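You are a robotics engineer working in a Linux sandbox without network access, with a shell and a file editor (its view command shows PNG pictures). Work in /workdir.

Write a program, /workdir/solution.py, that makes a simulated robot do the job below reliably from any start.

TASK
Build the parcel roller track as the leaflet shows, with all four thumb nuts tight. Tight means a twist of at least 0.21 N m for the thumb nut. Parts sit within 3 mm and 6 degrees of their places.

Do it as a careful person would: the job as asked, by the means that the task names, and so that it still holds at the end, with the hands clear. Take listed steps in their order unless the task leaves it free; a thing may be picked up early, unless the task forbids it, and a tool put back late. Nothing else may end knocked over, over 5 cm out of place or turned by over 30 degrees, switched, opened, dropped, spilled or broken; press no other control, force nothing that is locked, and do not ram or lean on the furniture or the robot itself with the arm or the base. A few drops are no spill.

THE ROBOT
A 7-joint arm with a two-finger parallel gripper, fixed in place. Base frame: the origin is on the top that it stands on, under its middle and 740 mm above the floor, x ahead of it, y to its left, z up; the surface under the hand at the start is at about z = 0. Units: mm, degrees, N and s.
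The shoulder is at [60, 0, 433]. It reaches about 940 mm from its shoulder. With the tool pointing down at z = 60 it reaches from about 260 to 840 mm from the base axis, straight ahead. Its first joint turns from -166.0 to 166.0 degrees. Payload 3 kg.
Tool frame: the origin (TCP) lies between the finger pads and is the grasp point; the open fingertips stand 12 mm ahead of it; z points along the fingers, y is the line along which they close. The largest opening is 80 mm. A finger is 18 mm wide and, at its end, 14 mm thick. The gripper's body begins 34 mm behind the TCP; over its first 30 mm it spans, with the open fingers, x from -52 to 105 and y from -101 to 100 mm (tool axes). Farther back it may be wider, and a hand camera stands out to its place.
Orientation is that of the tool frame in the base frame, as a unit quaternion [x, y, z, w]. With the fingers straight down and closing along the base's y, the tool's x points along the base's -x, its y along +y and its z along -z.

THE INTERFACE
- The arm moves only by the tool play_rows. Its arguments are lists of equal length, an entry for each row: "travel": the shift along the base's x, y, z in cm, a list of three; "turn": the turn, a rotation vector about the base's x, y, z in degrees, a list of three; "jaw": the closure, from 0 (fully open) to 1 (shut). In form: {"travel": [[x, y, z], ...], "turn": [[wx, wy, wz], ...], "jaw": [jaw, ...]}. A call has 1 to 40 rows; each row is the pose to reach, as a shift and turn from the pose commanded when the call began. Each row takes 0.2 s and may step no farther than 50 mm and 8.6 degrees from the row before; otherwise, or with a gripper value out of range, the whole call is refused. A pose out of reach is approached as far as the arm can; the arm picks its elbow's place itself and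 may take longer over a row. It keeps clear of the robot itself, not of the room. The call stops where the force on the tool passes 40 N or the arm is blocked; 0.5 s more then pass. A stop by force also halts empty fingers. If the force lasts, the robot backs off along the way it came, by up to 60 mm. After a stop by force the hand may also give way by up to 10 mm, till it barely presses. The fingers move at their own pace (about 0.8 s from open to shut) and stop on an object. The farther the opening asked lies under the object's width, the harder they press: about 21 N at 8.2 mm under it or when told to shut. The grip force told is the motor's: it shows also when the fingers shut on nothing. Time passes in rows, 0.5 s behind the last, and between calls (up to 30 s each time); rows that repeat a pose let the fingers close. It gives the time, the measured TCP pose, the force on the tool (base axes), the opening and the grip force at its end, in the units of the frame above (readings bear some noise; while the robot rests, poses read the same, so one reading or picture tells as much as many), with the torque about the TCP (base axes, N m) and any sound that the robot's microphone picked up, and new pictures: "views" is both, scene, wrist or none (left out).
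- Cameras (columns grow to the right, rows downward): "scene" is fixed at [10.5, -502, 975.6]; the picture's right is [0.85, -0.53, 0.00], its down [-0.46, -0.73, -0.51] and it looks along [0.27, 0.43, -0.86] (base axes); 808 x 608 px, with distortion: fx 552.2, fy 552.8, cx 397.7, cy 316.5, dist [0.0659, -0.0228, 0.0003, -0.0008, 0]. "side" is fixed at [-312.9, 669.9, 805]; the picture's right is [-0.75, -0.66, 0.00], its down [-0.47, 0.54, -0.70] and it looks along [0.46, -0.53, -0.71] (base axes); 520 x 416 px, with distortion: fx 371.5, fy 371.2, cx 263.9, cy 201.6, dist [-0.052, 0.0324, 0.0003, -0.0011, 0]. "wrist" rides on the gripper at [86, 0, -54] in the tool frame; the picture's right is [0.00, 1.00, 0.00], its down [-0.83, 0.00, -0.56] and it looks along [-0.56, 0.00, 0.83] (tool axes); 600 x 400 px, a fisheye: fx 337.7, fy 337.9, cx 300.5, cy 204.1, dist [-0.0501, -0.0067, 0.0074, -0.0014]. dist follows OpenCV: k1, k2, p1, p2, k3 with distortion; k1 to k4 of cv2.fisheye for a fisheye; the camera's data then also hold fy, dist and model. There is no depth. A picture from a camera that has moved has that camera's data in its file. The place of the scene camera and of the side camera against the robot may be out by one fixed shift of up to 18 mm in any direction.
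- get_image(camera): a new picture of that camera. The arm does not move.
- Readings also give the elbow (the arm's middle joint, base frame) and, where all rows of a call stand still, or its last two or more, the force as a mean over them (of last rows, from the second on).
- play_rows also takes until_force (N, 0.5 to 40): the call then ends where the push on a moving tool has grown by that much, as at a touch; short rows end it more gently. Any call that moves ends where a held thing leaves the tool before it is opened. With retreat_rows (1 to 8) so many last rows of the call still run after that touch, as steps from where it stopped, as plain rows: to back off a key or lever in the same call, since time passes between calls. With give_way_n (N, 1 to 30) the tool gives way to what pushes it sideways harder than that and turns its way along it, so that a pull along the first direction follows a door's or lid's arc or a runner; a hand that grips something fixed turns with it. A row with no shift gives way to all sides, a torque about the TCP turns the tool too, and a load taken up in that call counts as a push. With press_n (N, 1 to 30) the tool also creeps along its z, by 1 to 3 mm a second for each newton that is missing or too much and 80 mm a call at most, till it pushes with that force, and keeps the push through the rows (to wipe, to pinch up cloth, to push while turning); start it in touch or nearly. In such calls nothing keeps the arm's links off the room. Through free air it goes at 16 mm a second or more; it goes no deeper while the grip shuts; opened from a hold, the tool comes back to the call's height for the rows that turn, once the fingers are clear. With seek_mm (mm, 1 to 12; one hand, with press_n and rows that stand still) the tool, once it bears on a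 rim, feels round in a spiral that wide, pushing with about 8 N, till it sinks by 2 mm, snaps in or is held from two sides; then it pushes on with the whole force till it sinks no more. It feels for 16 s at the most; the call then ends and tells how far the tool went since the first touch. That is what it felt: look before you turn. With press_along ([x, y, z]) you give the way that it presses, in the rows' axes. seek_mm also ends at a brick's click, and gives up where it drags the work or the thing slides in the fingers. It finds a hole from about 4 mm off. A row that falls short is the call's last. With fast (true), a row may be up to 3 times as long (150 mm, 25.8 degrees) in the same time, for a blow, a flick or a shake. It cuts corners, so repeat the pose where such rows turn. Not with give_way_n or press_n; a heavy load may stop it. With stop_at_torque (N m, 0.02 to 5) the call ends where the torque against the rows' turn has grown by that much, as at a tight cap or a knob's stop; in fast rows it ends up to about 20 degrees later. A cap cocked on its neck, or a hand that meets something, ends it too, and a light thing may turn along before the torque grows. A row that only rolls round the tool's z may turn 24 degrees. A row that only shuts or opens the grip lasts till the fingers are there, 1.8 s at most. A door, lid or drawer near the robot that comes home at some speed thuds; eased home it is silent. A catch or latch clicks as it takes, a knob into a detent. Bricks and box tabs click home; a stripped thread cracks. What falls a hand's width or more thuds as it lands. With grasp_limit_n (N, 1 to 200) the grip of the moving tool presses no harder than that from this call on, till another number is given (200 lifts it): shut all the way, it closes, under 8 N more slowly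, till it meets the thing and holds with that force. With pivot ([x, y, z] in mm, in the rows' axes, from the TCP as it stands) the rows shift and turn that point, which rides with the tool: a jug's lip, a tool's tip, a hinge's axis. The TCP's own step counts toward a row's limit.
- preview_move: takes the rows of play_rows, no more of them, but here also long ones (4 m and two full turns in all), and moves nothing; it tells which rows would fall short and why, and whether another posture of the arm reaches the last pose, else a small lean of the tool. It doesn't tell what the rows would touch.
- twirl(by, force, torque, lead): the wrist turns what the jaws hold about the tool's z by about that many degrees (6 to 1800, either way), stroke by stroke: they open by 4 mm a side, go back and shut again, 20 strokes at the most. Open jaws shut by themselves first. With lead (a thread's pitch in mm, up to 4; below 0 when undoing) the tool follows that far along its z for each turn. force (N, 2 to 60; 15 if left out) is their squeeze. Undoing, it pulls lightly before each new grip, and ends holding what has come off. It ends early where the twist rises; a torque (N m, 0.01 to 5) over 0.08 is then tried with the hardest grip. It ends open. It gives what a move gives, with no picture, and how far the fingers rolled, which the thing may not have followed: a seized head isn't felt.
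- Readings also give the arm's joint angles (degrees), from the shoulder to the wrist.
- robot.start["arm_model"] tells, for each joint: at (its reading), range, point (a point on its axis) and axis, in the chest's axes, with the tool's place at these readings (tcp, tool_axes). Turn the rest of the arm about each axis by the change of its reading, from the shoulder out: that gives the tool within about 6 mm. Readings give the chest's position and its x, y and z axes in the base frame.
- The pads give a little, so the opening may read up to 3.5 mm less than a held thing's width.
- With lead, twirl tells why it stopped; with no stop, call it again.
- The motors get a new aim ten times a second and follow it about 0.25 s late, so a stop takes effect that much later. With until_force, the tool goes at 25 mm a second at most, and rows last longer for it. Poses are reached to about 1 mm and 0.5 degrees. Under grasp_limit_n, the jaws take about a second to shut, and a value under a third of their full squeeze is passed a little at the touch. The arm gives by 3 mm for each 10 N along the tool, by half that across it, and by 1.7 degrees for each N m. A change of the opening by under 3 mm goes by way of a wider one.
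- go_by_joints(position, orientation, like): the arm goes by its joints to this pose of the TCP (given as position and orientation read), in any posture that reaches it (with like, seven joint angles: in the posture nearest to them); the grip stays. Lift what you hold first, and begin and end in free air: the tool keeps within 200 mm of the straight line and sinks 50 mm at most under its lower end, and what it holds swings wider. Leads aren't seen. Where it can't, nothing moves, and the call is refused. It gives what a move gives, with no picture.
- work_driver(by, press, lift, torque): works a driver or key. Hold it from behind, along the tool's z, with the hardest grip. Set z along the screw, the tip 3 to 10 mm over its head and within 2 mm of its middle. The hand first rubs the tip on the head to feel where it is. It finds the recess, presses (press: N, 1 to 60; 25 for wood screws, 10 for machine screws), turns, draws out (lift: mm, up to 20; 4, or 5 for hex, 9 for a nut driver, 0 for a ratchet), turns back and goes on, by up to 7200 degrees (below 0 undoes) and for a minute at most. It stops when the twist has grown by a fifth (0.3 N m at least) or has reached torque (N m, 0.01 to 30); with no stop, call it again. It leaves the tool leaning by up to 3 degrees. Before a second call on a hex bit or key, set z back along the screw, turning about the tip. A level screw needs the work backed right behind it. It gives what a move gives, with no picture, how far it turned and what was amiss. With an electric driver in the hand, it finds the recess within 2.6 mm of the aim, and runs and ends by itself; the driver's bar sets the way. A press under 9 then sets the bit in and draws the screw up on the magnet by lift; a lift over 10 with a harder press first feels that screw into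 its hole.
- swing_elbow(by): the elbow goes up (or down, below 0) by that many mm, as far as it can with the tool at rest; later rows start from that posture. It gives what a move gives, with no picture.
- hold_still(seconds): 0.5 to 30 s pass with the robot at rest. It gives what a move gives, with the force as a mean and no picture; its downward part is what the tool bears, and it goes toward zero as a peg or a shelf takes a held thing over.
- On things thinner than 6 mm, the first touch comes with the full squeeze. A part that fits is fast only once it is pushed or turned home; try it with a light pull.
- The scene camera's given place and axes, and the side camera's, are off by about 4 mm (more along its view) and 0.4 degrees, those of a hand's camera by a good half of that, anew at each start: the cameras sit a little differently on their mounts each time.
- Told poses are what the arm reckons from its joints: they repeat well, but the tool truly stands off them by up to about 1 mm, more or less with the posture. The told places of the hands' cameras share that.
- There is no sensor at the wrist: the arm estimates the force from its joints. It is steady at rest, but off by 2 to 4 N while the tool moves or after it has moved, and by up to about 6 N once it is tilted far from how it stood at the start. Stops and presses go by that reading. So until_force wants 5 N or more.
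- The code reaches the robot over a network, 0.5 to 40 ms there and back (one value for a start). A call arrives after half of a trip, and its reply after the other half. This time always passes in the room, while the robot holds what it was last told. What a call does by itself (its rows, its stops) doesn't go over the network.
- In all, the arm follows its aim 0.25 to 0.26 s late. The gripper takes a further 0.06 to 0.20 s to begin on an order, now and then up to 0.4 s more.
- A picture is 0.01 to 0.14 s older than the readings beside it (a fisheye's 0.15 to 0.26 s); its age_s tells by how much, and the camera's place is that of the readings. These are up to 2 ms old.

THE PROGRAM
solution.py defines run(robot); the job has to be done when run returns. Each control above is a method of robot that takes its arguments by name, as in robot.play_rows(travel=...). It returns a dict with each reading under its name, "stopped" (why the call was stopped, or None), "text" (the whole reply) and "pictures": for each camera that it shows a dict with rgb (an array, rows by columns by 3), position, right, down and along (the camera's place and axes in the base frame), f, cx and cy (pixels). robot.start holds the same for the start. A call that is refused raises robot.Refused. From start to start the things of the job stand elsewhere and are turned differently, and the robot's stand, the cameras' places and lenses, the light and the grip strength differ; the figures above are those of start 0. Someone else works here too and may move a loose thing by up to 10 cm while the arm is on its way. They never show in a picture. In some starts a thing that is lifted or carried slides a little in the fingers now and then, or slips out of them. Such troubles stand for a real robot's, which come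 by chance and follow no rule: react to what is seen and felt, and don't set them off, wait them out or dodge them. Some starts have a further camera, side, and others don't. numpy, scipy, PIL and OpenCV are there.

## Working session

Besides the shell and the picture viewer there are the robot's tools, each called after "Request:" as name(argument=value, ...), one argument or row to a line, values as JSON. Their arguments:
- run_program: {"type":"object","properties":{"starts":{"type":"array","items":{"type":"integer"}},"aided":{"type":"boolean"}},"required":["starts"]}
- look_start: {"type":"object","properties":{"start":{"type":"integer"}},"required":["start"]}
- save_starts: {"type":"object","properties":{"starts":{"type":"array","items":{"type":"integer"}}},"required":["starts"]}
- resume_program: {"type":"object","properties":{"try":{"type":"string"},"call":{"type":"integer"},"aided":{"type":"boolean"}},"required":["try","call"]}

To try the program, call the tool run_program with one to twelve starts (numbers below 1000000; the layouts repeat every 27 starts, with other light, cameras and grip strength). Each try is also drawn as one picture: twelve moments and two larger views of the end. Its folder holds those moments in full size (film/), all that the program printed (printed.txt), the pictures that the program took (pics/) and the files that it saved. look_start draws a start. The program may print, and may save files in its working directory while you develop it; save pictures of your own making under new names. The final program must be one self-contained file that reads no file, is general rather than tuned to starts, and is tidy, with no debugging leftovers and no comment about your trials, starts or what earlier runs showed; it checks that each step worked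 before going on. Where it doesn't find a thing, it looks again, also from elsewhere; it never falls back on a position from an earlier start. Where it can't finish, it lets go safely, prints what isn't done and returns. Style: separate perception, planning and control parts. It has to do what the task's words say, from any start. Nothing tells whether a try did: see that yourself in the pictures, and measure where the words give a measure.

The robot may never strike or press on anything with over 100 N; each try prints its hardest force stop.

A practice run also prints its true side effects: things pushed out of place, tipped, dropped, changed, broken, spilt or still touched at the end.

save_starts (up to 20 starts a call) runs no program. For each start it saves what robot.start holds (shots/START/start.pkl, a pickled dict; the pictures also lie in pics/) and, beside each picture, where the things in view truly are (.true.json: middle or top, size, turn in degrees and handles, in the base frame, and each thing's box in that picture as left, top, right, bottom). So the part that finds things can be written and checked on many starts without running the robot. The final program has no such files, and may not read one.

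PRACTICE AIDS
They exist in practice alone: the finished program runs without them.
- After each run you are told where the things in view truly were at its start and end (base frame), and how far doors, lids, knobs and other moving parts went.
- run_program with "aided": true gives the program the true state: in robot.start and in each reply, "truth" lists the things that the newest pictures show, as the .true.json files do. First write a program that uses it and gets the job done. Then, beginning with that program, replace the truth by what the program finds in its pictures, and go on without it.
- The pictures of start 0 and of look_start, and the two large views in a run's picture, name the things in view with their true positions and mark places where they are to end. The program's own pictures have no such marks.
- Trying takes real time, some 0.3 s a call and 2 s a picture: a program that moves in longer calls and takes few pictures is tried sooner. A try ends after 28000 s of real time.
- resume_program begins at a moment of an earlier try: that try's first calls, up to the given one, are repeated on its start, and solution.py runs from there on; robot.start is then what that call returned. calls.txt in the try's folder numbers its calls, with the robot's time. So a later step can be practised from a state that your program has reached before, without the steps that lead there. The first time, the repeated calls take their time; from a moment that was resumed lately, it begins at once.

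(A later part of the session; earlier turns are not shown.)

```bash
cd /workdir/dev; cat src/40_room.py src/45_parts.py src/75_scout.py
```

```text
# ======================================================================================
# Perception: the room and the frame
# ======================================================================================

FRAME_SUPPORT = 0.2


def find_room(views):
    """The table by its outline, and the leaflet that stands at its far side."""
    chart = Chart(pose((300, 0, 0)), (760, 1000), 8)
    edges, _ = chart.mosaic(views, edge_field, OWN_BASE)
    (_, table), = chart.matches(edges, outline_template(*TABLE_HALF, 7), 730, np.arange(-90, 90, 1.5))
    if (table[:3, 3] - SHOULDER) @ table[:3, 0] < 0:
        table = table @ pose(yaw=180)
    table = scan(TABLE, table, views, (12, 12, 0, 0, 0, 1.2), OWN_BASE)
    table = fit(TABLE, table, views, (8, 8, 0, 0, 0, 1), OWN_BASE)
    stands = table.where @ twist([(x, y, 3, 0, 0, yaw) for x, y, yaw in itertools.product(
        range(110, 270, 7), range(-300, 300, 9), range(-8, 9, 2))])
    points, directions = (column[::5] for column in LEAFLET.edges(SHOULDER))
    merit = sum(alignment(view, points, directions, stands, 2.5) for view in views)
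    leaflet = scan(LEAFLET, stands[merit.argmax()], views, (6, 6, 0, 0, 2, 1.5))
    leaflet = fit(LEAFLET, leaflet, views, (5, 5, 2, 0, 2, 1))
    if min(table.support, leaflet.support) < 0.15:
        raise Trouble("the table and the leaflet were not made out")
    return Room(table.where, leaflet.where)


def frame_template(x, y, yaw):
    """The frame from above, to be matched on a blue and a red layer."""
    rails = oblong(x, np.abs(y) - 78, 185, 11)
    blue_bars, red_bar = oblong(np.abs(x + 82.5) - 82.5, y, 13, 62), oblong(x - 165, y, 13, 62)
    around = oblong(x, y, 205, 110) & ~rails & ~blue_bars
    return (mean_over(rails | blue_bars) - mean_over(around), 0.4 * mean_over(red_bar))


def find_frame(room, views, built=()):
    """The frame's pose, anywhere on the table; built are the parts on it, in its axes."""
    chart = Chart(raised(room.table, 22), TABLE_HALF, 5)
    layers, _ = chart.mosaic(views, lambda colours: np.dstack([blue(colours), red(colours)]),
                             room.cover)
    places = [shifted(where, (0, 0, -where[2, 3])) for _, where in chart.matches(
        layers, frame_template, 235, range(0, 360, 3), 4 if built else 1)]
    found = max((measure_frame(where, best_views(views, where, 4, room.cover), 12 if built else 6,
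                               room.cover, built) for where in places), key=lambda found: found.support)
    if found.support < 0.7 * FRAME_SUPPORT:
        raise Trouble("the frame was not found")
    return found.where


def measure_frame(where, views, doubt, cover, built=()):
    """The frame's fit on the table, near a pose that is known to within about doubt."""
    def hiding(frame):
        return cover + placed(solids_of(built), frame)

    where = scan(FRAME, where, views, (doubt, doubt, 0, 0, 0, doubt / 3), hiding(where))
    return fit(FRAME, where, views, (2, 2, 0, 0, 0, 0.7), hiding(where), (4, 3, 2, 2))


def find_racks(room, views):
    """The points of the table that are covered by the wooden racks or lie out of sight."""
    chart = Chart(raised(room.table, 4), np.subtract(TABLE_HALF, 15), 8)
    warmth, seen = chart.mosaic(
        views, lambda colours: excess_of(colours, (1, 0, -1)) - red(colours), room.cover)
    bare = seen & (warmth[..., 0] < np.median(warmth[seen]) + 0.17)
    return spatial.cKDTree(chart.points[~bare][:, :2])


def best_views(views, where, count, cover=()):
    """The views that show a place best."""
    points = apply(where, [(-8, 0, 0), (8, 0, 0), (0, -8, 0), (0, 8, 0), (0, 0, 8)]) + (0, 0, 3)
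    merits = np.array([(view.shows(points, cover) * view.sharpness(points)).mean() for view in views])
    return [views[index] for index in np.argsort(-merits)[:count] if merits[index] > 0.35 * merits.max()]


# ======================================================================================
# Perception: the loose parts
# ======================================================================================

def part_template(kind, stance):
    """A part from above against each side of its surroundings."""
    half_length, half_width = stance.outline

    def round_template(x, y, yaw):
        radius, sector = np.hypot(x, y), np.round(np.arctan2(y, x) / np.pi * 3) % 6
        body = mean_over((radius > 5 * stance.is_round) & (radius < np.mean(stance.outline)))
        bore = 0.3 * stance.is_round * (body - mean_over(radius < 3.5))
        around = np.abs(radius - half_width - 6) < 3.5
        return [body + bore - mean_over(around & (sector == index)) for index in range(6)]

    def oblong_template(x, y, yaw):
        ends = oblong(np.abs(x) - half_length - 7, y, 5, half_width)
        return [mean_over(oblong(x - end * half_length / 2, y, half_length / 2, half_width))
                - 0.85 * mean_over(oblong(x - end * half_length / 2, y - side * (half_width + 6), half_length / 2, 4))
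                - 0.15 * mean_over(ends) for end in (-1, 1) for side in (-1, 1)]

    return round_template if kind.is_ring else oblong_template


def weakest(scores):
    return 0.85 * np.min(scores, axis=0) + 0.15 * np.mean(scores, axis=0)


def guesses(kind, stance, area, half, views, cover):
    """The places in an area that look most like a part from above, the likeliest first."""
    reach = np.hypot(*stance.outline) + 14
    chart = Chart(raised(area, np.mean(stance.heights) + kind.half[2] / 2), half, np.clip(reach / 35, 1.5, 3.5))
    layer, seen = chart.mosaic(views, kind.look, cover)
    if not seen.any():
        return []
    layer = layer[tuple(ndimage.distance_transform_edt(~seen, return_distances=False, return_indices=True))]
    yaws = [0] if kind.is_ring else np.arange(0, 180, 400 / reach)
    matches = chart.matches(layer, part_template(kind, stance), reach, yaws, 150, 12, weakest)
    return [raised(where, -kind.half[2] / 2) for score, where in matches if score > 0.12]


def overlaps(part, solids):
    """Whether much of a part lies in the solids or right under them."""
    points = apply(part.where, part.model.skin * (1, 1, 0))
    points = points + np.outer((0, 7, 14), (0, 0, 1))[:, None]
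    return np.mean(np.min([solid.distance(points) for solid in solids], axis=(0, 1)) < 3) > 0.3


def leeway(stance, shift, rise, sway):
    """The range of a part's six shifts and turns, if its outline is known to within shift."""
    turn = 0 if stance.is_round else np.degrees(shift / max(stance.outline[0] - 12, 18))
    to_part = np.abs(stance.turn[:3, :3].T)
    return np.r_[to_part @ (shift, shift, rise), to_part @ (*np.multiply(stance.sway, sway), turn)]


def likeness(part, views, cover):
    """How much a part's skin has the look of its kind."""
    points, shares = apply(part.where, part.model.skin * (1, 1, abs(part.where[2, 2]))), [0.0]
    reach = 15 * part.model.is_ring
    patch = Chart(pose(), (1.3 * reach,) * 2, 1.3).points
    for view in views:
        shares += [part.model.look(view.colours(view.project(point + patch)))[reach, reach]
                   for point in points[view.shows(points, cover)]]
    return float(np.mean(shares))


def examine(part, views, cover, rise):
    """The part as the views show it, near a rough pose whose height may be off by rise."""
    kind, stance = part.model, part.stance

    def improved(best, start, extent):
        found = fit(kind, scan(kind, start, views, extent, cover), views,
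                    np.minimum(leeway(stance, 5, rise / 2, 1), 5), cover)
        is_better = found.support > best.support and found.where[2, 3] > stance.heights[0] - 4
        return found if is_better else best

    best = improved(Fit(part.where, 0.0, None), part.where, leeway(stance, 7, rise, max(stance.sway) > 8))
    if kind.is_bar:
        best = improved(best, part.where, leeway(stance, 3, 0, 0))
        best = improved(best, best.where, (45, 0, 0, 0, 0, 0))
    else:
        best = improved(best, part.where, leeway(stance, 12, 0, 0) * (1 if kind.is_ring else (2, 0.7, 1, 1, 1, 0.6)))
    best = improved(best, best.where, leeway(stance, 2.5, rise / 2, 0.7))
    part = Part(kind, best.where, stance)
    part.support = best.support * (likeness(part, views, cover) > 0.22)
    return part


def views_of(part, views, cover):
    """The views that show a part's ends best."""
    chosen = [view for end in part.model.ends for view in best_views(
        views, part.where @ pose(end), 3 if part.model.is_ring else 2, cover)]
    return [view for view in views if view in chosen]


def distinct(parts):
    """The parts, best first, without those that lie where a better one does."""
    kept = []
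    for part in sorted(parts, key=lambda part: -part.support):
        if not any(overlaps(part, other.solids) for other in kept):
            kept.append(part)
    return kept


def best_reading(kind, stance, where, views, cover, rise):
    """The part that fits the views best in a stance, near a place where it was seen from above."""
    turns = (0, 45, 90, 135) if kind.is_ring and not stance.is_round else (0,)
    parts = [Part(kind, where @ pose(yaw=turn) @ stance.turn, stance) for turn in turns]
    return max((examine(part, views, cover, rise) for part in parts), key=lambda part: part.support)


def recognise(part, views, cover):
    """A part as close views show it; a ring may lie otherwise than it seemed to from afar."""
    kind, found = part.model, examine(part, views, cover, 5)
    for stance in kind.stances if kind.is_ring else ():
        low, high = stance.heights
        if stance is not part.stance and low - 8 < part.where[2, 3] < high + 6:
            other = best_reading(kind, stance, pose(part.where[:3, 3]), views, cover, 5)
            found = other if other.support > found.support + 0.04 else found
    return found


def find_parts(kind, count, area, half, views, cover, known):
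    """Up to count parts of a kind in an area of the table, other than the known solids."""
    found, sure = [], []
    for stance in kind.stances:
        tries = count - len(sure) + 5
        for where in guesses(kind, stance, area, half, views, cover):
            if overlaps(Part(kind, where), known + solids_of(sure)):
                continue
            hiding = cover + [solid for solid in known
                              if solid.distance(where[:3, 3]) < kind.half[0] + 30]
            chosen = views_of(Part(kind, where), views, hiding)
            part = best_reading(kind, stance, where, chosen, hiding, np.ptp(stance.heights) / 2)
            if part.support > 0.8 * kind.sure and not overlaps(part, known):
                found = distinct(found + [part])
            sure, tries = [part for part in found if part.support > kind.sure], tries - 1
            if len(sure) == count:
                return sure
            if tries == 0:
                break
    return found[:count]


def fit_held(load, view):
    """The pose in the tool's axes of a part that may have shifted or swung between the fingers."""
    kind, expected = load.model, view.tool @ load.where
    lengthwise, roll = (0 if kind.is_bar else 1), (0 if kind.is_roller else 0.3)
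    prior = (lengthwise, 0.3, 1, roll, 1, 0 if kind.is_ring else 0.3)
    found = fit(kind, expected, [view], prior)
    for extent, margin in (((9 * lengthwise, 0, 0, 0, 0, 0), 0.02), ((7 * lengthwise, 0, 7, 0, 14, 0), 0.05)):
        other = fit(kind, scan(kind, expected, [view], extent), [view], prior)
        found = other if other.support > found.support + margin else found
    return Part(kind, inverse(view.tool) @ found.where, support=found.support)


def fit_seated(kind, seat, views, cover):
    """A part that should be at its seat, but may have stuck above it."""
    height = 14 if kind.is_ring else 5
    prior = (1, 1, 2, 0, 0, 0) if kind.is_ring else (1, 1, 2, 0 if kind.is_roller else 2, 1.5, 0.5)
    near = fit(kind, seat, views, prior, cover)
    extent = (0, 0, height, 0, 0 if kind.is_ring else np.degrees(height / kind.half[0]), 0)
    far = fit(kind, scan(kind, raised(seat, height), views, extent, cover), views, prior, cover)
    found = far if far.support > near.support + 0.02 else near
    part = Part(kind, found.where, kind.stances[0])
    part.support = found.support * (likeness(part, views, cover) > (0.3 if kind.tint else -np.inf))
    return part


# ======================================================================================
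# Control: looking around
# ======================================================================================

SEAT_SUPPORT = 0.15


class Scout:
    """Takes the pictures and keeps the scene up to date; missed are finds that did not hold up."""

    def __init__(self, arm):
        self.arm, self.scene, self.surveys, self.missed = arm, None, 0, []

    @property
    def hand(self):
        return hand_spheres(self.arm.opening, self.arm.load)

    def look_from(self, lookouts, airspace=None):
        views = []
        for joints in lookouts:
            if joints is not None and self.arm.travel(joints, airspace or self.scene.airspace()):
                views.append(self.arm.look().behind(self.arm.carried_solids()))
        return views

    def overview(self):
        """Pictures from high up, from other places each time."""
        airspace = self.scene.airspace() if self.scene else [GROUND.grown(200)]
        tools = first_lookouts(wrapped(17 * self.surveys, 45))
        self.surveys += 1
        self.arm.grip(80)
        views = self.look_from([best_stance(tool, self.hand, airspace)[1] for tool in tools], airspace)
        if self.arm.calibration is None:
            self.arm.calibration = Calibration(views)
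            views = [self.arm.calibration.correct(view) for view in views]
        return views

    def survey(self, steps):
        """Looks over the whole table for the frame and for the parts that the steps need."""
        views = self.overview()
        room = self.scene.room if self.scene else find_room(views)
        views += self.look_from(plan_survey(room, views[0], views, 9 + 4 * (self.surveys > 1)),
                                [GROUND.grown(100)] + room.furniture)
        built = self.scene.built if self.scene else []
        room = find_room(views)
        scene = self.scene = Scene(room, find_frame(room, views, built), find_racks(room, views), built=built)
        for kind in KINDS:
            scene.loose += self.find(kind, sum(step.kind is kind for step in steps), room.table, TABLE_HALF, views)
        print("survey", descr(scene.frame), [f"{p.model.name[:2]}{p.support*100:.0f}" for p in scene.loose])  # DEBUG
        self.missed = []
        self.gauge()

    def find(self, kind, count, area, half, views):
        scene = self.scene
        phantoms = [first for first, second in itertools.combinations(self.missed, 2)
                    if first.model is second.model is kind and apart(first.where, second.where) < 15]
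        known = (scene.things() + solids_of(phantoms) + OWN_BASE
                 + [LEAFLET_BOARD.grown(6).moved(scene.room.leaflet)]
                 + [RED_CROSSBAR.moved(scene.frame)] * (kind is END_STOP))
        return find_parts(kind, count, area, half, views, scene.room.cover + scene.work(), known) if count else []

    def search(self, part):
        """Looks for a part around the place where it was last known, and tells if it found it."""
        spot, views = part.where[:3, 3] * (1, 1, 0), []
        for _ in range(2):
            eye = views[0].eye if views else None
            views += self.look_from([plan_look(self.scene, spot, 280, self.hand, other_eye=eye)[1]])
        found = self.find(part.model, 1, pose(spot), (150, 150), views) if views else []
        print("   search", [(descr(p.where), round(p.support, 2)) for p in found])  # DEBUG
        self.scene.loose += found
        return bool(found)

    def sight_frame(self, views, doubt):
        scene = self.scene
        return measure_frame(scene.frame, views, doubt, scene.room.cover + solids_of(scene.loose), scene.built)

    def frame_stands(self, views, within):
        """Whether the views show the frame where it was last measured."""
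        found = self.sight_frame(views, 5)
        studs = np.c_[STUDS, np.zeros(4)]
        shift = length(apply(found.where, studs) - apply(self.scene.frame, studs)).max()
        print("   frame", round(shift, 1), round(found.support, 2))  # DEBUG
        return found.support > 1.5 * FRAME_SUPPORT and shift < within

    def gauge(self, within=0.0):
        """Measures the frame anew, unless it stands within so much of its place; returns the views."""
        scene = self.scene
        looks = sorted(plan_frame_looks(scene, self.hand), key=lambda joints: length(joints - self.arm.joints))
        views = self.look_from(looks[:1])
        if within and self.frame_stands(views, within):
            return views
        views += self.look_from(looks[1:])
        found = self.sight_frame(views, 5)
        print("   gauge", descr(inverse(scene.frame) @ found.where)[[0, 1, 3]], round(found.support, 2))  # DEBUG
        if found.support < 1.5 * FRAME_SUPPORT:
            views += self.look_from(plan_survey(scene.room, self.arm.look(), views, 4))
            scene.frame = find_frame(scene.room, views, scene.built)
            views = self.look_from(plan_frame_looks(scene, self.hand))
            found = self.sight_frame(views, 8)
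        scene.frame = found.where
        return views

    def refresh(self, part, views):
        """Corrects a loose part's pose by the views; if they don't show it, it is searched for."""
        kind, cover = part.model, self.scene.room.cover + self.scene.things(part)
        found = recognise(part, views, cover)
        last = edge_support(kind, found.where, views[-1:], cover)
        print("   see", descr(found.where), (found.where - part.where)[:3, 3], round(found.support, 2), round(last, 2), kind.stances.index(found.stance))  # DEBUG
        if found.support < 0.8 * kind.sure or last < 0.55 * kind.sure:
            self.scene.loose.remove(part)
            self.missed.append(part)
            self.search(part)
            raise Trouble(f"the {kind.name} was not where it had been seen")
        part.where, part.stance = found.where, found.stance

    def close_looks(self, part, other_eye):
        """Views of a part from close by and from elsewhere than another place of the camera."""
        kind = part.model
        targets = apply(part.where, kind.ends if kind.is_bar else [(0, 0, 0)])
        axis = part.where[:3, 0] * (not kind.is_ring)
        return self.look_from([
            plan_look(self.scene, target, 150, self.hand, other_eye=other_eye, axis=axis)[1]
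            for target in targets])

    def locate(self, part, hover):
        """Looks at a loose part and its neighbours, before the hand goes to hover over it."""
        scene, outline = self.scene, outline_spheres(part.model, part.where)
        views = self.close_looks(part, None if hover is None else apply(hover, CAMERA_MOUNT[:3, 3]))
        if views:
            self.refresh(part, views)
        for other in scene.loose:
            if other is not part and gap(other.solids, *outline) < 40:
                found = examine(other, views, scene.room.cover + scene.things(other), 0)
                if found.support > other.model.sure:
                    other.where = found.where
        return views

    def inspect(self, step, within):
        """The part that was let go over a step's seat; in doubt, it is looked at again."""
        scene, views = self.scene, [self.arm.look()] + self.gauge(1.3)
        others = [part for part in scene.built if part.where is not step.seat]
        cover = scene.room.cover + placed(FRAME.solids + solids_of(others), scene.frame)
        seat = scene.frame @ step.seat
        found = fit_seated(step.kind, seat, views, cover)
        print("   seat", descr(inverse(seat) @ found.where), round(found.support, 2))  # DEBUG
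        if found.support < 2 * SEAT_SUPPORT or found.offset_from(seat) > within:
            views += self.close_looks(Part(step.kind, seat), views[0].eye)
            found = fit_seated(step.kind, seat, views, cover)
            print("   seat again", descr(inverse(seat) @ found.where), round(found.support, 2))  # DEBUG
        return found
```

```bash
cd /workdir/dev; cat src/70_arm.py src/80_builder.py
```

```text
# ======================================================================================
# Control: the arm
# ======================================================================================

class Loss(Trouble):
    """A part is no longer in the fingers, and has to be looked for."""

    def __init__(self, part, how):
        super().__init__(f"the {part.model.name} {how}")
        self.part = part


class Arm:
    """Moves the robot and keeps its latest readings; load is the held part in the tool's axes."""

    def __init__(self, robot):
        self.robot, self.calibration, self.load, self.held_at = robot, None, None, 0.0
        self.note(robot.start)
        self.jaw = 1 - self.opening / 80

    def note(self, reply):
        self.tool = pose(reply["position"])
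        self.tool[:3, :3] = Rotation.from_quat(reply["orientation"]).as_matrix()
        self.joints, self.opening = np.array(reply["joint angles"], float), reply["finger_gap"]
        if reply.get("stopped"):  # DEBUG
            print("   stop:", reply["stopped"][:110], self.tool[:3, 3].round(1))  # DEBUG
        if self.load and self.opening < max(self.held_at - 8, 1.5):
            lost, self.load = self.carried_part(), None
            raise Loss(lost, "slipped out of the fingers")
        return reply

    def carried_part(self):
        return Part(self.load.model, self.tool @ self.load.where, self.load.model.stances[0])

    def carried_solids(self):
        return self.carried_part().solids if self.load else []

    def rows(self, shifts, turns=None, **options):
        turns = np.zeros(np.shape(shifts)) if turns is None else turns
        return self.note(self.robot.play_rows(
            travel=(np.asarray(shifts) / 10).tolist(), turn=np.asarray(turns).tolist(),
            jaw=[self.jaw] * len(shifts), **options))

    def move(self, goal, step=25.0, **guards):
        """Moves the tool straight to a pose, and tells whether nothing stopped it."""
        shift, turn = goal[:3, 3] - self.tool[:3, 3], rotation_vector(goal @ inverse(self.tool))
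        count = int(np.clip(np.ceil(max(length(shift) / step, length(turn) / 8)), 1, 38))
        shares = np.minimum(np.arange(1, count + 2) / count, 1)[:, None]
        return not self.rows(shares * shift, shares * turn, **guards)["stopped"]

    def error(self, goal):
        return float(length(goal[:3, 3] - self.tool[:3, 3]))

    def settle(self, goal, within):
        """Works off the small error that a move leaves."""
        for _ in range(2):
            if self.error(goal) > within or length(rotation_vector(goal @ inverse(self.tool))) > within / 2:
                self.move(goal)

    def lift(self, goal):
        """Moves the tool up to a pose; a load that holds it back is let go."""
        if not self.move(goal, 14):
            part = self.load and self.carried_part()
            self.grip(self.opening + 6)
            self.move(backed_off(self.tool, 20), 5)
            raise Loss(part, "does not come free") if part else Trouble("the hand is caught")

    def rise(self, height):
        """Lifts the tool straight up to a height."""
        if self.tool[2, 3] < height - 1:
            self.lift(raised(self.tool, height - self.tool[2, 3]))

    def wiggle(self, depth, radius):
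        """Sinks in small circles, so that a held part finds its way past an edge."""
        rows = np.arange(1, 19)
        radii = radius * np.minimum(np.minimum(rows, 18 - rows) / 2, 1)
        shifts = np.c_[radii * np.cos(rows * np.pi / 3), radii * np.sin(rows * np.pi / 3), -depth * rows / 18]
        self.rows(np.vstack([shifts, shifts[-1]]), until_force=18)

    def roll(self, by, push=0.0, **guards):
        """Rolls the tool about its z after a small push along it; tells if nothing stopped it."""
        axis = self.tool[:3, 2]
        angles = np.r_[np.linspace(0, by, 2 + int(abs(by) / 23)), by]
        return not self.rows(np.tile(push * axis, (len(angles), 1)), np.outer(angles, axis), **guards)["stopped"]

    def grip(self, opening):
        self.load = None
        self.jaw = float(np.clip(1 - opening / 80, 0, 1))
        self.rows(np.zeros((1, 3)))

    def look(self):
        reply = self.rows(np.zeros((1, 3)), views="wrist")
        view = View(reply["pictures"]["wrist"], self.tool, self.opening)
        return self.calibration.correct(view) if self.calibration else view

    def swing(self, joints):
        tool = link_frames(joints)[-1][0]
        if self.note(self.robot.go_by_joints(
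                position=tool[:3, 3].tolist(), like=joints.tolist(),
                orientation=Rotation.from_matrix(tool[:3, :3]).as_quat().tolist()))["stopped"]:
            self.rows(np.zeros((2, 3)))
            raise Trouble("the arm was stopped on its way")

    def travel(self, goal, solids):
        """Brings the arm to a posture along a free route, and tells whether there was one."""
        hand, barred = hand_spheres(self.opening, self.load), []
        strides = np.array([45, 35, 45, 35, 40, 35, 70]) * (1 if self.load else 1.6)
        while len(barred) < 5:
            route = plan_route(self.joints, goal, hand, solids, barred)
            try:
                for start, end in route:
                    count = 1 + int(np.abs((end - start) / strides).max())
                    for joints in np.linspace(start, end, count + 1)[1:]:
                        self.swing(joints)
                return bool(route)
            except self.robot.Refused:
                print("   refused", self.joints.round(), joints.round())  # DEBUG
                barred.append((self.joints, end))
        return False


# ======================================================================================
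# Control: the work
# ======================================================================================

SAFE_HEIGHT, NUT_TORQUE, MOST_SETBACKS = 135.0, 0.3, 25
HELD_SUPPORT, NUT_PLAY = 0.2, 1.5


class Builder:
    """Carries out the leaflet's steps; todo are those still open, slack the nuts not yet tight."""

    def __init__(self, robot):
        self.arm = Arm(robot)
        self.scout = Scout(self.arm)
        self.todo, self.slack, self.origin, self.lost = leaflet_steps(), [], None, None

    @property
    def scene(self):
        return self.scout.scene

    def start(self, errand):
        if not self.arm.travel(errand.joints, self.scene.airspace()):
            self.scene.failed.append(errand.tool)
            raise Trouble("there is no free way for the arm")

    def approach(self, part, step):
        """Brings the open hand over a part, and returns the pick that suits what it sees there."""
        views = self.scout.locate(part, plan_fetch(self.scene, [part], step).hover)
        pick = plan_fetch(self.scene, [part], step)
        if not pick.part:
            raise Trouble(f"the hand cannot get at the {part.model.name}")
        print(f"   pick {pick.cost:.0f}", descr(inverse(pick.held))[[0, 2, 4]], round(tilt(pick.tool)), round(pick.opening), pick.joints.round())  # DEBUG
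        self.arm.grip(pick.opening)
        self.start(pick)
        planned = part.where
        self.scout.refresh(part, views + [self.arm.look()])
        if part.offset_from(planned) > 8 or not are_close(part.where, planned, 8, 6):
            raise Trouble(f"the {part.model.name} lies otherwise than planned for")
        correction = part.where @ inverse(planned)
        return replace(pick, way=[correction @ tool for tool in pick.way])

    def straddle(self, pick):
        """Lowers the open fingers round a part, and returns how far they stay from the pick.

        Where they meet something, they feel for a way a little to either side.
        """
        arm, height = self.arm, BACK_OFF
        arm.move(pick.way[0])
        for side in (0, 2, -2):
            tool = pick.tool @ pose((0, side, 0))
            arm.move(backed_off(tool, height))
            if arm.move(tool, 5, until_force=10) and arm.error(tool) < 3:
                arm.settle(tool, 0.9)
            miss = (inverse(arm.tool) @ tool)[:3, 3]
            print("   miss", miss)  # DEBUG
            if length(miss[:2]) < 2.5 and miss[2] < 4.2:
                return miss
            height = min(miss[2] + 10, BACK_OFF)
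        tips = [arm.tool @ pose((0, side * (pick.opening / 2 + 5), 10)) for side in (-1, 1)]
        self.scene.felt += [Box(tip, (0, 0, 0)) for tip in tips]
        self.withdraw(pick)
        raise Trouble(f"something was in the way of the fingers at the {pick.part.model.name}")

    def take(self, pick):
        """Closes the fingers round a part and lifts it clear."""
        arm, part = self.arm, pick.part
        self.scene.failed.append(pick.tool)
        miss = self.straddle(pick)
        arm.grip(0)
        print("   gap", arm.opening)  # DEBUG
        if not max(pick.width - 4.5, 1.5) < arm.opening < pick.opening - 1.5:
            self.withdraw(pick)
            raise Trouble(f"the fingers missed the {part.model.name}")
        self.scene.loose.remove(part)
        self.origin, arm.held_at = pick, pick.width
        arm.load = Part(part.model, shifted(pick.held, miss * (1, 0, 1)))
        for tool in plan_exit(self.scene, pick, arm.load):
            arm.lift(tool)
        self.scene.felt, self.scene.failed = [], []

    def withdraw(self, pick):
        """Opens the fingers and backs away along the way of a pick."""
        self.arm.grip(pick.opening)
        for tool in (pick.way[1], pick.hover):
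            self.arm.move(tool, 15)

    def sight_load(self):
        """Checks by eye how the part sits in the fingers, and returns the view."""
        view = self.arm.look()
        seen = fit_held(self.arm.load, view)
        print("   held", descr(inverse(self.arm.load.where) @ seen.where), round(seen.support, 2))  # DEBUG
        if seen.support > HELD_SUPPORT:
            self.arm.load = seen
        return view

    def carry(self, step):
        """Brings the held part over its seat and returns the errand, unless the grip doesn't suit."""
        for attempt in range(4):
            planned = self.arm.load
            errand = plan_place(self.scene, step, planned.where)
            if errand.hover is None:
                return None
            print(f"   place {errand.cost:.0f}", errand.drop, errand.joints.round())  # DEBUG
            self.start(errand)
            view = self.sight_load().behind(self.arm.carried_solids())
            if attempt == 0 and not self.scout.frame_stands([view], 3):
                self.scout.gauge()
            elif length(rotation_vector(self.arm.load.where @ inverse(planned.where))) < 5:
                return errand
        return None

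    def insert(self, step, errand, offset):
        """Lowers the held part past its ledges, and tells whether it got down to its drop."""
        arm, seat = self.arm, self.scene.frame @ errand.seat @ pose(offset)

        def tool_at(height):
            return raised(seat, height) @ inverse(arm.load.where)

        def height():
            return arm.tool[2, 3] - tool_at(0)[2, 3]

        def sink(to):
            if height() > to + 0.8:
                arm.move(raised(arm.tool, to - height()), 4, until_force=12)
            return height() < to + 1.8

        entry = tool_at(max(step.ledges[0] + 2, errand.drop))
        arm.move(raised(entry, errand.way[0][2, 3] - entry[2, 3]))
        if not arm.move(entry, 6, until_force=15):
            return False
        arm.settle(entry, 0.6)
        for ledge in step.ledges:
            if ledge > errand.drop and sink(ledge + 2):
                arm.wiggle(min(7, height() - errand.drop), 1.5)
                print(f"   wiggled to {height() - ledge:.1f}")  # DEBUG
                if step.kind.is_ring and height() > ledge - 2.5:
                    arm.rows(np.zeros((2, 3)), press_n=6, seek_mm=4, press_along=[0, 0, -1])
                    print(f"   sought to {height() - ledge:.1f}")  # DEBUG
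                if height() > ledge - 2:
                    return False
        if not sink(errand.drop) and height() > step.ledges[-1] - 3:
            return False
        self.sight_load()
        ends = apply(inverse(seat) @ arm.carried_part().where, step.kind.ends)
        print("   ends", ends[:, 2] - errand.drop)  # DEBUG
        return ends[:, 2].max() < max(errand.drop + 3, step.ledges[-1] - 3)

    def deliver(self, step):
        """Puts the held part on its seat and returns that seat, or None if it won't go there."""
        arm = self.arm
        for shift in (0, 0, 3, -3, 6, -6) if step.kind.is_bar else (0, 0, 0):
            errand = self.carry(step)
            if errand is None:
                return None
            is_down = self.insert(step, errand, (shift, 0, 0))
            if is_down:
                arm.grip(errand.opening)
            arm.rise(errand.way[0][2, 3])
            if apart(arm.tool, errand.hover) > 10:
                arm.move(errand.hover)
            if is_down:
                return errand.seat
            self.scout.gauge()
        return None

    def set_down(self):
        """Leaves the held part on the bare table, or else where it was taken from."""
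        arm, opening = self.arm, self.origin.opening
        errand = plan_set_down(self.scene, arm.load, opening)
        errand = self.origin if errand.hover is None else errand
        print("   set down", errand.tool[:3, 3], round(tilt(errand.tool)))  # DEBUG
        self.start(errand)
        for tool in errand.way[:2]:
            arm.move(tool)
        arm.move(errand.tool, 5, until_force=10)
        part = arm.carried_part()
        self.withdraw(replace(errand, opening=opening))
        self.scout.search(part)

    def fit_part(self):
        """Fetches the next part and puts it in its place."""
        step, part = plan_next(self.scene, self.todo)
        if part is None:
            self.scout.survey(self.todo)
            raise Trouble(f"no {step.kind.name} was in sight")
        print(step.kind.name, step.seat[:3, 3])  # DEBUG
        self.take(self.approach(part, step))
        seat = self.deliver(step)
        if seat is None:
            raise Trouble(f"the {step.kind.name} has to be gripped anew")
        self.todo.remove(step)
        self.scene.built.append(Part(step.kind, step.seat))
        self.slack += [step] * (step.kind is THUMB_NUT)
        self.check(step, 0.8 * step.play)

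    def check(self, step, expected):
        """Tells how far a step's part is from its seat, and reopens the step if it is not on it."""
        found = self.scout.inspect(step, expected)
        offset = found.offset_from(self.scene.frame @ step.seat)
        is_seen = found.support > SEAT_SUPPORT
        if is_seen and offset < step.play:
            return offset
        self.scene.built = [part for part in self.scene.built if part.where is not step.seat]
        self.todo.insert(0, step)
        self.slack = [other for other in self.slack if other is not step]
        if is_seen:
            self.scene.loose.append(found)
        else:
            self.scout.search(found)
        raise Trouble(f"the {step.kind.name} did not settle in its place")

    def run_down(self, errand):
        """Turns the nut between the fingers, stroke by stroke, till it resists again and again."""
        arm, first, stalls = self.arm, errand.tool @ pose(yaw=-errand.stroke / 2), 0
        for count in range(int(9 * 360 / errand.stroke)):
            arm.roll(heading((inverse(arm.tool) @ first)[:3, 0]), (inverse(arm.tool) @ first)[2, 3])
            arm.settle(first, 1.0)
            arm.grip(0)
            if abs(arm.opening - THUMB_NUT.width) > 5:
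                break
            stalls = 0 if arm.roll(errand.stroke, 0.6, stop_at_torque=NUT_TORQUE) else stalls + 1
            arm.grip(errand.opening)
            if stalls == 3:
                break
        print("   strokes", count + 1, errand.stroke, stalls, arm.opening, arm.joints.round())  # DEBUG
        return stalls == 3

    def tighten(self, step):
        arm, errand = self.arm, plan_spin(self.scene, self.scene.frame @ step.seat)
        if errand.hover is None:
            raise Trouble("the hand has no room to turn a nut")
        print("tighten", errand.stroke, errand.joints.round())  # DEBUG
        arm.grip(errand.opening)
        self.start(errand)
        arm.move(errand.way[0])
        arm.move(errand.tool, 5, until_force=12)
        has_stalled = arm.error(errand.tool) < 3 and self.run_down(errand)
        arm.grip(errand.opening)
        arm.roll(heading((inverse(arm.tool) @ errand.tool)[:3, 0]))
        arm.rise(errand.way[0][2, 3])
        arm.move(errand.hover)
        if self.check(step, NUT_PLAY) > NUT_PLAY or not has_stalled:
            raise Trouble("a nut is not tight yet")
        self.slack.remove(step)

    def advance(self):
        if self.scene is None:
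            self.scout.survey(self.todo)
        elif self.arm.load:
            self.set_down()
        elif self.slack:
            self.tighten(self.slack[0])
        else:
            self.fit_part()

    def recover(self):
        """Gets the hand clear after a setback, and looks for a part that has been lost."""
        if not self.arm.load:
            self.arm.grip(self.arm.opening + 4)
        self.arm.rise(SAFE_HEIGHT)
        lost, self.lost = self.lost, None
        if lost and not self.scout.search(lost):
            self.scout.survey(self.todo)

    def build(self):
        is_upset, setbacks = False, 0
        while (self.todo or self.slack) and setbacks < MOST_SETBACKS:
            try:
                if is_upset:
                    self.recover()
                is_upset = False
                self.advance()
            except (Trouble, self.arm.robot.Refused) as error:
                print(f"Setback: {error}.")
                self.lost = error.part if isinstance(error, Loss) else self.lost
                is_upset, setbacks = True, setbacks + 1

    def finish(self):
        """Lets go of what is held, takes the hand away and tells what is left undone."""
        try:
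            if self.arm.load:
                self.set_down()
            self.arm.rise(SAFE_HEIGHT + 60)
        except (Trouble, self.arm.robot.Refused) as error:
            print(f"Setback: {error}.")
        for step in self.todo:
            print(f"Not done: a {step.kind.name} is not in its place.")
        for _ in self.slack:
            print("Not done: a thumb nut is not tight.")
        if not self.todo and not self.slack:
            print("The roller track is built and its four nuts are tight.")


def run(robot):
    builder = Builder(robot)
    builder.build()
    builder.finish()


def descr(T):  # DEBUG
    return np.r_[T[:3, 3], Rotation.from_matrix(T[:3, :3]).as_euler('ZYX', degrees=True)]  # DEBUG
np.set_printoptions(precision=1, suppress=True, linewidth=200)  # DEBUG
```

```bash
cd /workdir/dev; cat src/50_kinematics.py src/55_paths.py src/58_lookouts.py
```

```text
# ======================================================================================
# Planning: the arm's postures and paths
# ======================================================================================

SHOULDER = np.array([60.0, 0.0, 433.0])
LINKS = ((0, 0, 0), (0, 0, -90), (0, 316, 90), (82.5, 0, 90), (-82.5, 384, -90), (0, 0, 90),
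         (88, 0, 90))
JOINT_SIGN = np.array([1, 1, 1, -1, 1, -1, 1])
JOINT_ZERO = np.array([0, 0, 0, 0, 0, 180, 0])
JOINT_RANGE = np.array([[-164, 164], [-99, 99], [-164, 164], [6, 174], [-164, 164], [-33, 179],
                        [-209, 119]])
WRIST_TO_TOOL = pose((0, 0, 207), yaw=180)


def sphere_row(start, end, radius, count):
    return np.c_[np.linspace(start, end, count), np.full(count, radius)]


LINK_SPHERES = (
    (2, sphere_row((0, 0, -200), (0, 0, -70), 64, 3)),
    (3, sphere_row((0, 0, -55), (0, 0, 55), 64, 3)),
    (4, sphere_row((0, 0, -300), (0, 0, -220), 62, 2)),
    (4, sphere_row((0, 65, -170), (0, 85, -60), 38, 3)),
    (4, sphere_row((0, 75, 0), (0, 0, 0), 55, 2)),
    (6, sphere_row((0, 0, -35), (0, 0, 70), 50, 4)),
    (6, sphere_row((20, 35, 84), (45, 45, 84), 28, 2)),
)
HAND_SPHERES = np.vstack([
    sphere_row((0, -82, -53), (0, 82, -53), 22, 9),
    sphere_row((0, -76, -78), (0, 76, -78), 30, 5),
    [(90, 0, -60, 22), (60, 0, -80, 14), (-40, 0, -56, 18), (-40, 0, -76, 18)],
])
OWN_BASE = [
    Box.spanning((-200, 152), (-130, 178), (66, 102)),
    Rod.upright(105, (0, 66)),
    Rod.upright(78, (100, 300), SHOULDER[:2]),
    Rod.upright(66, (300, 433), SHOULDER[:2]),
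    Box.spanning((-95, 60), (-95, 95), (100, 225)),
    Rod.upright(45, (100, 1500), (-155, 130)),
]


def link_frames(joints):
    """The frames of the seven links and the tool, for postures along the first axis."""
    angles = np.radians(np.atleast_2d(joints) * JOINT_SIGN + JOINT_ZERO)
    frame, frames = pose(SHOULDER), []
    for (offset, rise, tilt), angle in zip(LINKS, angles.T):
        turn = np.tile(pose((0, 0, rise)), (len(angle), 1, 1))
        turn[:, 0, 0] = turn[:, 1, 1] = np.cos(angle)
        turn[:, 1, 0], turn[:, 0, 1] = np.sin(angle), -np.sin(angle)
        frame = frame @ pose((offset, 0, 0), roll=tilt) @ turn
        frames.append(frame)
    return frames + [frame @ WRIST_TO_TOOL]


def postures(tool, margin=3.0):
    """The joint angles that reach a tool pose, sampled along the arm's free self-motion."""
    def dot(first, second):
        return (first * second).sum(axis=-1)

    last = tool @ inverse(WRIST_TO_TOOL)
    q7 = np.radians(np.arange(JOINT_RANGE[6, 0], JOINT_RANGE[6, 1], 1.5))
    q7, branch = np.tile(q7, 2), np.repeat([-1, 1], len(q7))
    x6 = np.outer(np.cos(q7), last[:3, 0]) - np.outer(np.sin(q7), last[:3, 1])
    y6 = np.tile(-last[:3, 2], (len(q7), 1))
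    z6 = np.cross(x6, y6)
    reach = last[:3, 3] - LINKS[6][0] * x6 - SHOULDER
    upper, fore, offset = LINKS[2][1], LINKS[4][1], LINKS[3][0]
    bones = np.hypot([upper, fore], offset)
    with np.errstate(invalid="ignore"):
        bend = np.arccos((dot(reach, reach) - bones @ bones) / (2 * bones.prod()))
        q4 = -bend - np.arctan2(offset, [upper, fore]).sum()
        along = fore - offset * np.sin(q4) + upper * np.cos(q4)
        q6 = (np.arctan2(dot(reach, x6), dot(reach, y6))
              + branch * np.arccos(along / np.hypot(dot(reach, x6), dot(reach, y6))))
        z5 = np.sin(q6)[:, None] * x6 + np.cos(q6)[:, None] * y6
        x5 = np.cos(q6)[:, None] * x6 - np.sin(q6)[:, None] * y6
        x4 = -unit(reach - along[:, None] * z5)
        z4 = np.cross(x4, z5)
        q5 = np.arctan2(-dot(x5, z4), dot(x5, x4))
        z3 = np.sin(q4)[:, None] * x4 + np.cos(q4)[:, None] * z5
        x3 = np.cos(q4)[:, None] * x4 - np.sin(q4)[:, None] * z5
        found = []
        for side in (1, -1):
            q1 = np.arctan2(side * z3[:, 1], side * z3[:, 0])
            z2 = np.c_[-np.sin(q1), np.cos(q1), np.zeros(len(q1))]
            q3 = np.arctan2(dot(x3, z2), dot(x3, np.cross(z2, z3)))
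            found.append(np.c_[q1, side * np.arccos(z3[:, 2]), q3, q4, q5, q6, q7])
        joints = (np.degrees(np.vstack(found)) - JOINT_ZERO) * JOINT_SIGN
        middle = JOINT_RANGE.mean(axis=1)
        joints = middle + wrapped(joints - middle)
        return joints[limit_room(joints) >= margin]


def within_reach(tool):
    """A quick test that rules out most of the poses that are too far away."""
    flange = inverse(tool @ inverse(WRIST_TO_TOOL))
    x, y, z = apply(flange, SHOULDER)
    return np.hypot(np.hypot(x, y) - LINKS[6][0], z) < 719


def limit_room(joints):
    """How far the postures are from their nearest joint limit."""
    return np.minimum(joints - JOINT_RANGE[:, 0], JOINT_RANGE[:, 1] - joints).min(axis=-1)


def carried(frames, spheres):
    return np.einsum("nij,sj->nsi", frames[:, :3, :3], spheres[:, :3]) + frames[:, None, :3, 3]


def arm_spheres(frames, hand=HAND_SPHERES):
    """Centres and radii of spheres that cover the arm from the upper arm to the hand."""
    groups = LINK_SPHERES + ((7, hand),)
    return (np.concatenate([carried(frames[link], spheres) for link, spheres in groups], axis=1),
            np.concatenate([spheres[:, 3] for _, spheres in groups]))


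def own_gap(frames, hand=HAND_SPHERES):
    """How far the wrist and the hand stay from the robot's base, shoulder and upper arm."""
    centres, radii = arm_spheres(frames, hand)
    trunk = np.vstack([sphere_row((0, 0, -60), (0, 0, 60), 64, 3), [(0, -110, 0, 62)]])
    outer, outer_radii = centres[:, 11:], radii[11:]
    between = length(outer[:, :, None] - carried(frames[1], trunk)[:, None])
    return np.minimum((between - outer_radii[:, None] - trunk[:, 3]).min(axis=(1, 2)),
                      gap(OWN_BASE, outer, outer_radii))


OWN_BERTH = 28.0  # go_by_joints wants about this much room between the hand and the robot
FINGER_SPHERES = np.vstack([np.vstack([(x, 3, 9, 3), (x, 11, 6, 3), sphere_row((x, 11.3, 0), (x, 23.6, -30), 3, 7)])
                            for x in (-6, 0, 6)])


def outline_spheres(kind, where):
    """Centres and radii of a row of spheres that covers a part."""
    girth = max(kind.half[1:])
    reach = max(kind.half[0] - girth, 0)
    row = sphere_row(*apply(where, [(-reach, 0, 0), (reach, 0, 0)]), girth, 1 + int(reach / 12))
    return row[:, :3], row[:, 3]


def hand_spheres(opening, load=None):
    """Spheres on the hand, its fingers and a load (a part in the tool's axes)."""
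    finger = FINGER_SPHERES + (0, opening / 2, 0, 0)
    spheres = [HAND_SPHERES, finger, finger * (1, -1, 1, 1)]
    if load is not None:
        spheres.append(np.column_stack(outline_spheres(load.model, load.where)))
    return np.vstack(spheres)


def arm_gap(frames, solids):
    """How far the links from the upper arm to the wrist stay from the solids."""
    return gap(solids, *arm_spheres(frames, HAND_SPHERES[:0]))


def shortfall(value, wanted):
    return np.maximum(wanted - value, 0)


def strain(joints):
    """A cost for postures near joint limits, stretched out, or with elbow or wrist swung aside."""
    return (np.abs(joints[:, 2]) / 30 + np.abs(joints[:, 4]) / 60 + shortfall(joints[:, 1], -20) / 20
            + shortfall(limit_room(joints), 15) / 3 + shortfall(joints[:, 3], 60) / 10)


def crowding(ways, opening, solids):
    """For each of some series of tool poses, a cost for the hand's nearness to the solids."""
    ways, hand = np.asarray(ways), hand_spheres(opening)
    centres = carried(ways.reshape(-1, 4, 4), hand).reshape(len(ways), -1, 3)
    radii = np.tile(hand[:, 3], ways.shape[1])
    gaps = np.array([(solid.distance(centres) - radii).min(axis=1) for solid in solids
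                     if solid.distance(ways[:, -1, :3, 3]).min() < 190]).T
    return np.where((gaps > -4).all(axis=1),
                    length(shortfall(gaps, 6)) / 2 + 5 * length(shortfall(gaps, 0)), np.inf)


def easy_postures(tool, hand, solids, berth=OWN_BERTH):
    """The postures that reach a tool pose with room to spare, and a cost for each."""
    joints = postures(tool)[::2]
    frames = link_frames(joints)
    own, room = own_gap(frames, hand), arm_gap(frames, solids)
    costs = strain(joints) + shortfall(own, 25) / 5 + shortfall(room, 40) / 8
    usable = (own > berth) & (room > 12)
    return joints[usable], costs[usable]


def best_stance(tool, hand, solids, onward=None):
    """The cost and the posture of the easiest way to a tool pose, and on to some easy postures."""
    joints, costs = easy_postures(tool, hand, solids)
    if len(joints) and onward is not None:
        jumps = np.abs(joints[:, None] - onward[0]).max(axis=-1)
        costs = (costs + onward[1][jumps.argmin(axis=1)]
                 + np.where(jumps.min(axis=1) < 36, jumps.min(axis=1) / 15, np.inf)) / 2
    return (costs.min(), joints[costs.argmin()]) if np.isfinite(costs).any() else (np.inf, None)


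def clearances(joints, hand, solids):
    frames = link_frames(joints)
    return gap(solids, *arm_spheres(frames, hand)), own_gap(frames, hand)


def leg_is_free(start, end, hand, solids, berth):
    """Whether a straight move of the joints keeps clear of the solids and of the robot itself."""
    count = 3 + int(np.abs(end - start)[:4].max() / 2 + np.abs(end - start)[4:].max() / 6)
    return all(gaps.min() > min(wanted, gaps[0], gaps[-1]) - 2 for wanted, gaps in zip(
        (berth, OWN_BERTH), clearances(np.linspace(start, end, count), hand, solids)))


def nearest_postures(tools, joints):
    """For each of the tool poses that can be reached, the posture most like a given one."""
    options = [postures(tool, 6) for tool in tools]
    return [found[length(found - joints).argmin()] for found in options if len(found)]


def way_out(joints, hand, solids):
    """Postures that lead step by step from a tight place into the open."""
    chain, shifts = [joints], 45 * unit(np.array(list(itertools.product((-1, 0, 1), (-1, 0, 1), (0, 1)))))
    for _ in range(6):
        tool = link_frames(chain[-1])[-1][0]
        options = np.array(chain[-1:] + nearest_postures([shifted(tool, shift) for shift in shifts], chain[-1]))
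        frames = link_frames(options)
        gaps = [gap([solid], *arm_spheres(frames, hand)) for solid in solids] + [own_gap(frames, hand)]
        chain.append(options[(np.exp(-np.array(gaps) / 30).sum(axis=0) + length(options - chain[-1]) / 600).argmin()])
    return chain[1:]


HIGH_BENDS = ((-20, 0, 157, 0, 44), (-3, 0, 139, 0, 44), (-13, 0, 138, 0, 55))


def detours(start, goal):
    """Postures that may serve as way points: over both ends, and high up between them."""
    found, bearings = [], []
    for joints in (start, goal):
        tool = link_frames(joints)[-1][0]
        outward = (tool[:3, 3] - SHOULDER) * (1, 1, 0)
        bearings.append(heading(outward))
        inward = unit(outward) * np.clip(400 - length(outward), -130, 130)
        found += nearest_postures([shifted(tool, shift) for shift in (
            (0, 0, 90), inward * 0.5 + (0, 0, 30), inward + (0, 0, 110))], joints)
    for bearing, share in itertools.product((*bearings, np.mean(bearings)), (0, 0.5, 1)):
        roll = np.clip(start[6] + share * (goal[6] - start[6]), *(JOINT_RANGE[6] + (10, -10)))
        found += [np.array([bearing, *bends, roll]) for bends in HIGH_BENDS]
    for near, far in ((start, goal), (goal, start)):
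        for share in (0.33, 0.66):
            found.append(np.array([near[0], -5, near[2] / 2, 150, near[4] * share, 15,
                                   np.clip(near[6] * share + far[6] * (1 - share), -195, 105)]))
    return found


def shortest_route(nodes, hand, solids, barred, berth):
    """The shortest free chain of postures from the first node to the second, as (from, to) legs."""
    room, own = clearances(np.array(nodes), hand, solids)
    usable = {1, *np.flatnonzero((room > berth) & (own > OWN_BERTH))}
    weights = np.array([1.5, 1.5, 1, 1, 0.5, 0.5, 0.3])
    queue, reached = [(0.0, 0.0, (0,))], set()
    while queue:
        _, spent, chain = heapq.heappop(queue)
        last, leg = chain[-1], [nodes[index] for index in chain[-2:]]
        if last in reached or (last and (any(np.allclose(other, leg, atol=8) for other in barred)
                                         or not leg_is_free(*leg, hand, solids, berth))):
            continue
        if last == 1:
            return [(nodes[first], nodes[second]) for first, second in zip(chain, chain[1:])]
        reached.add(last)
        for index in usable - reached:
            cost = spent + 15 + length((nodes[index] - nodes[last]) * weights)
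            heapq.heappush(queue, (cost + length((nodes[1] - nodes[index]) * weights), cost,
                                   chain + (index,)))
    return []


def plan_route(start, goal, hand, solids, barred=()):
    """The legs of a free route that has none of the barred ones; there may be none."""
    route = shortest_route([start, goal] + detours(start, goal), hand, solids, barred, 28)
    if route:
        return route
    out, back = way_out(start, hand, solids), way_out(goal, hand, solids)
    nodes = [start, goal] + out + back + detours(out[-1], back[-1])
    return shortest_route(nodes, hand, solids, barred, 28) or shortest_route(nodes, hand, solids, barred, 14)


# ======================================================================================
# Planning: where to look from
# ======================================================================================

def lookout(bearing, radius, height, pitch):
    return pose(SHOULDER * (1, 1, 0), bearing) @ pose((radius, 0, height), pitch=pitch) @ DOWN


def first_lookouts(offset=0.0):
    """High poses near the robot, which are safe before anything is known of the room."""
    return [lookout(bearing + offset, 380, 330, 15) for bearing in (90, 45, 0, -45, -90)]


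def plan_survey(room, camera, views, count):
    """Postures for further pictures, which show best what the views have shown least."""
    cells = Chart(room.table, TABLE_HALF, 40).points.reshape(-1, 3)

    def merit(view):
        return view.shows(cells, room.cover) * (view.sharpness(cells) / 0.27) ** 4

    seen = sum(merit(view) for view in views)
    tools = [lookout(*place) for place in itertools.product(
        range(-120, 121, 15), range(340, 741, 80), (240,), (10, 32))]
    tools = [tool for tool in tools if all(apart(tool, view.tool) > 20 for view in views)]
    merits = np.array([merit(camera.from_pose(tool)) for tool in tools])
    chosen, hand = [], hand_spheres(80)
    while len(chosen) < count and merits.any():
        best = np.log((seen + merits + 0.08) / (seen + 0.08)).sum(axis=1).argmax()
        if gap(room.furniture, carried(tools[best][None], hand), hand[:, 3])[0] > 30:
            effort, joints = best_stance(tools[best], hand, room.furniture)
            if effort < 4:
                chosen.append(joints)
                seen = seen + merits[best]
        merits[best] = 0
    return sorted(chosen, key=lambda joints: joints[0])


def plan_look(scene, target, distance, hand, yaws=range(0, 360, 30), other_eye=None, axis=np.zeros(3)):
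    """An easy posture from which the camera sees a point.

    It keeps away from another camera place; a distance along a part's axis doesn't count for that.
    """
    bearing, airspace, options = heading(target - SHOULDER), scene.airspace(), []
    for lean, yaw, stretch in itertools.product((0, -15, 15, -30, 30, -45), yaws, (1, 1.25, 1.6)):
        aim = apply(CAMERA_MOUNT, np.array([0, -0.2, 0.98]) * distance * stretch)
        tool = pose(target, bearing, lean) @ pose(yaw=yaw - bearing) @ DOWN @ pose(-aim)
        eye = apply(tool, CAMERA_MOUNT[:3, 3])
        sight = unit(eye - target)
        cost = 6 * (stretch - 1) + shortfall(sight[2], 0.92) * 12 + abs(lean) / 30
        if other_eye is not None:
            parallax = sight - unit(other_eye - target)
            cost += shortfall(length(parallax - parallax @ axis * axis), 0.5) * 10
        options.append((cost, tool, eye))
    best = np.inf, None
    for cost, tool, eye in sorted(options, key=lambda option: option[0]):
        if cost + 0.7 >= best[0]:
            break
        if (gap(airspace, carried(tool[None], hand), hand[:, 3])[0] > 14
                and not hidden(scene.room.cover, eye, target[None])[0]):
            effort, joints = best_stance(tool, hand, airspace)
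            best = min(best, (cost + effort, joints), key=lambda option: option[0])
    return best


def plan_frame_looks(scene, hand):
    """Postures that show the whole frame, if possible from its two long sides."""
    middle, yaw = apply(scene.frame, (0, 0, 30)), heading(scene.frame[:3, 0])
    looks = [plan_look(scene, middle, 235, hand, yaw + side + np.array([0, -20, 20]))
             for side in (90, -90)]
    return [joints for _, joints in looks if joints is not None]
```

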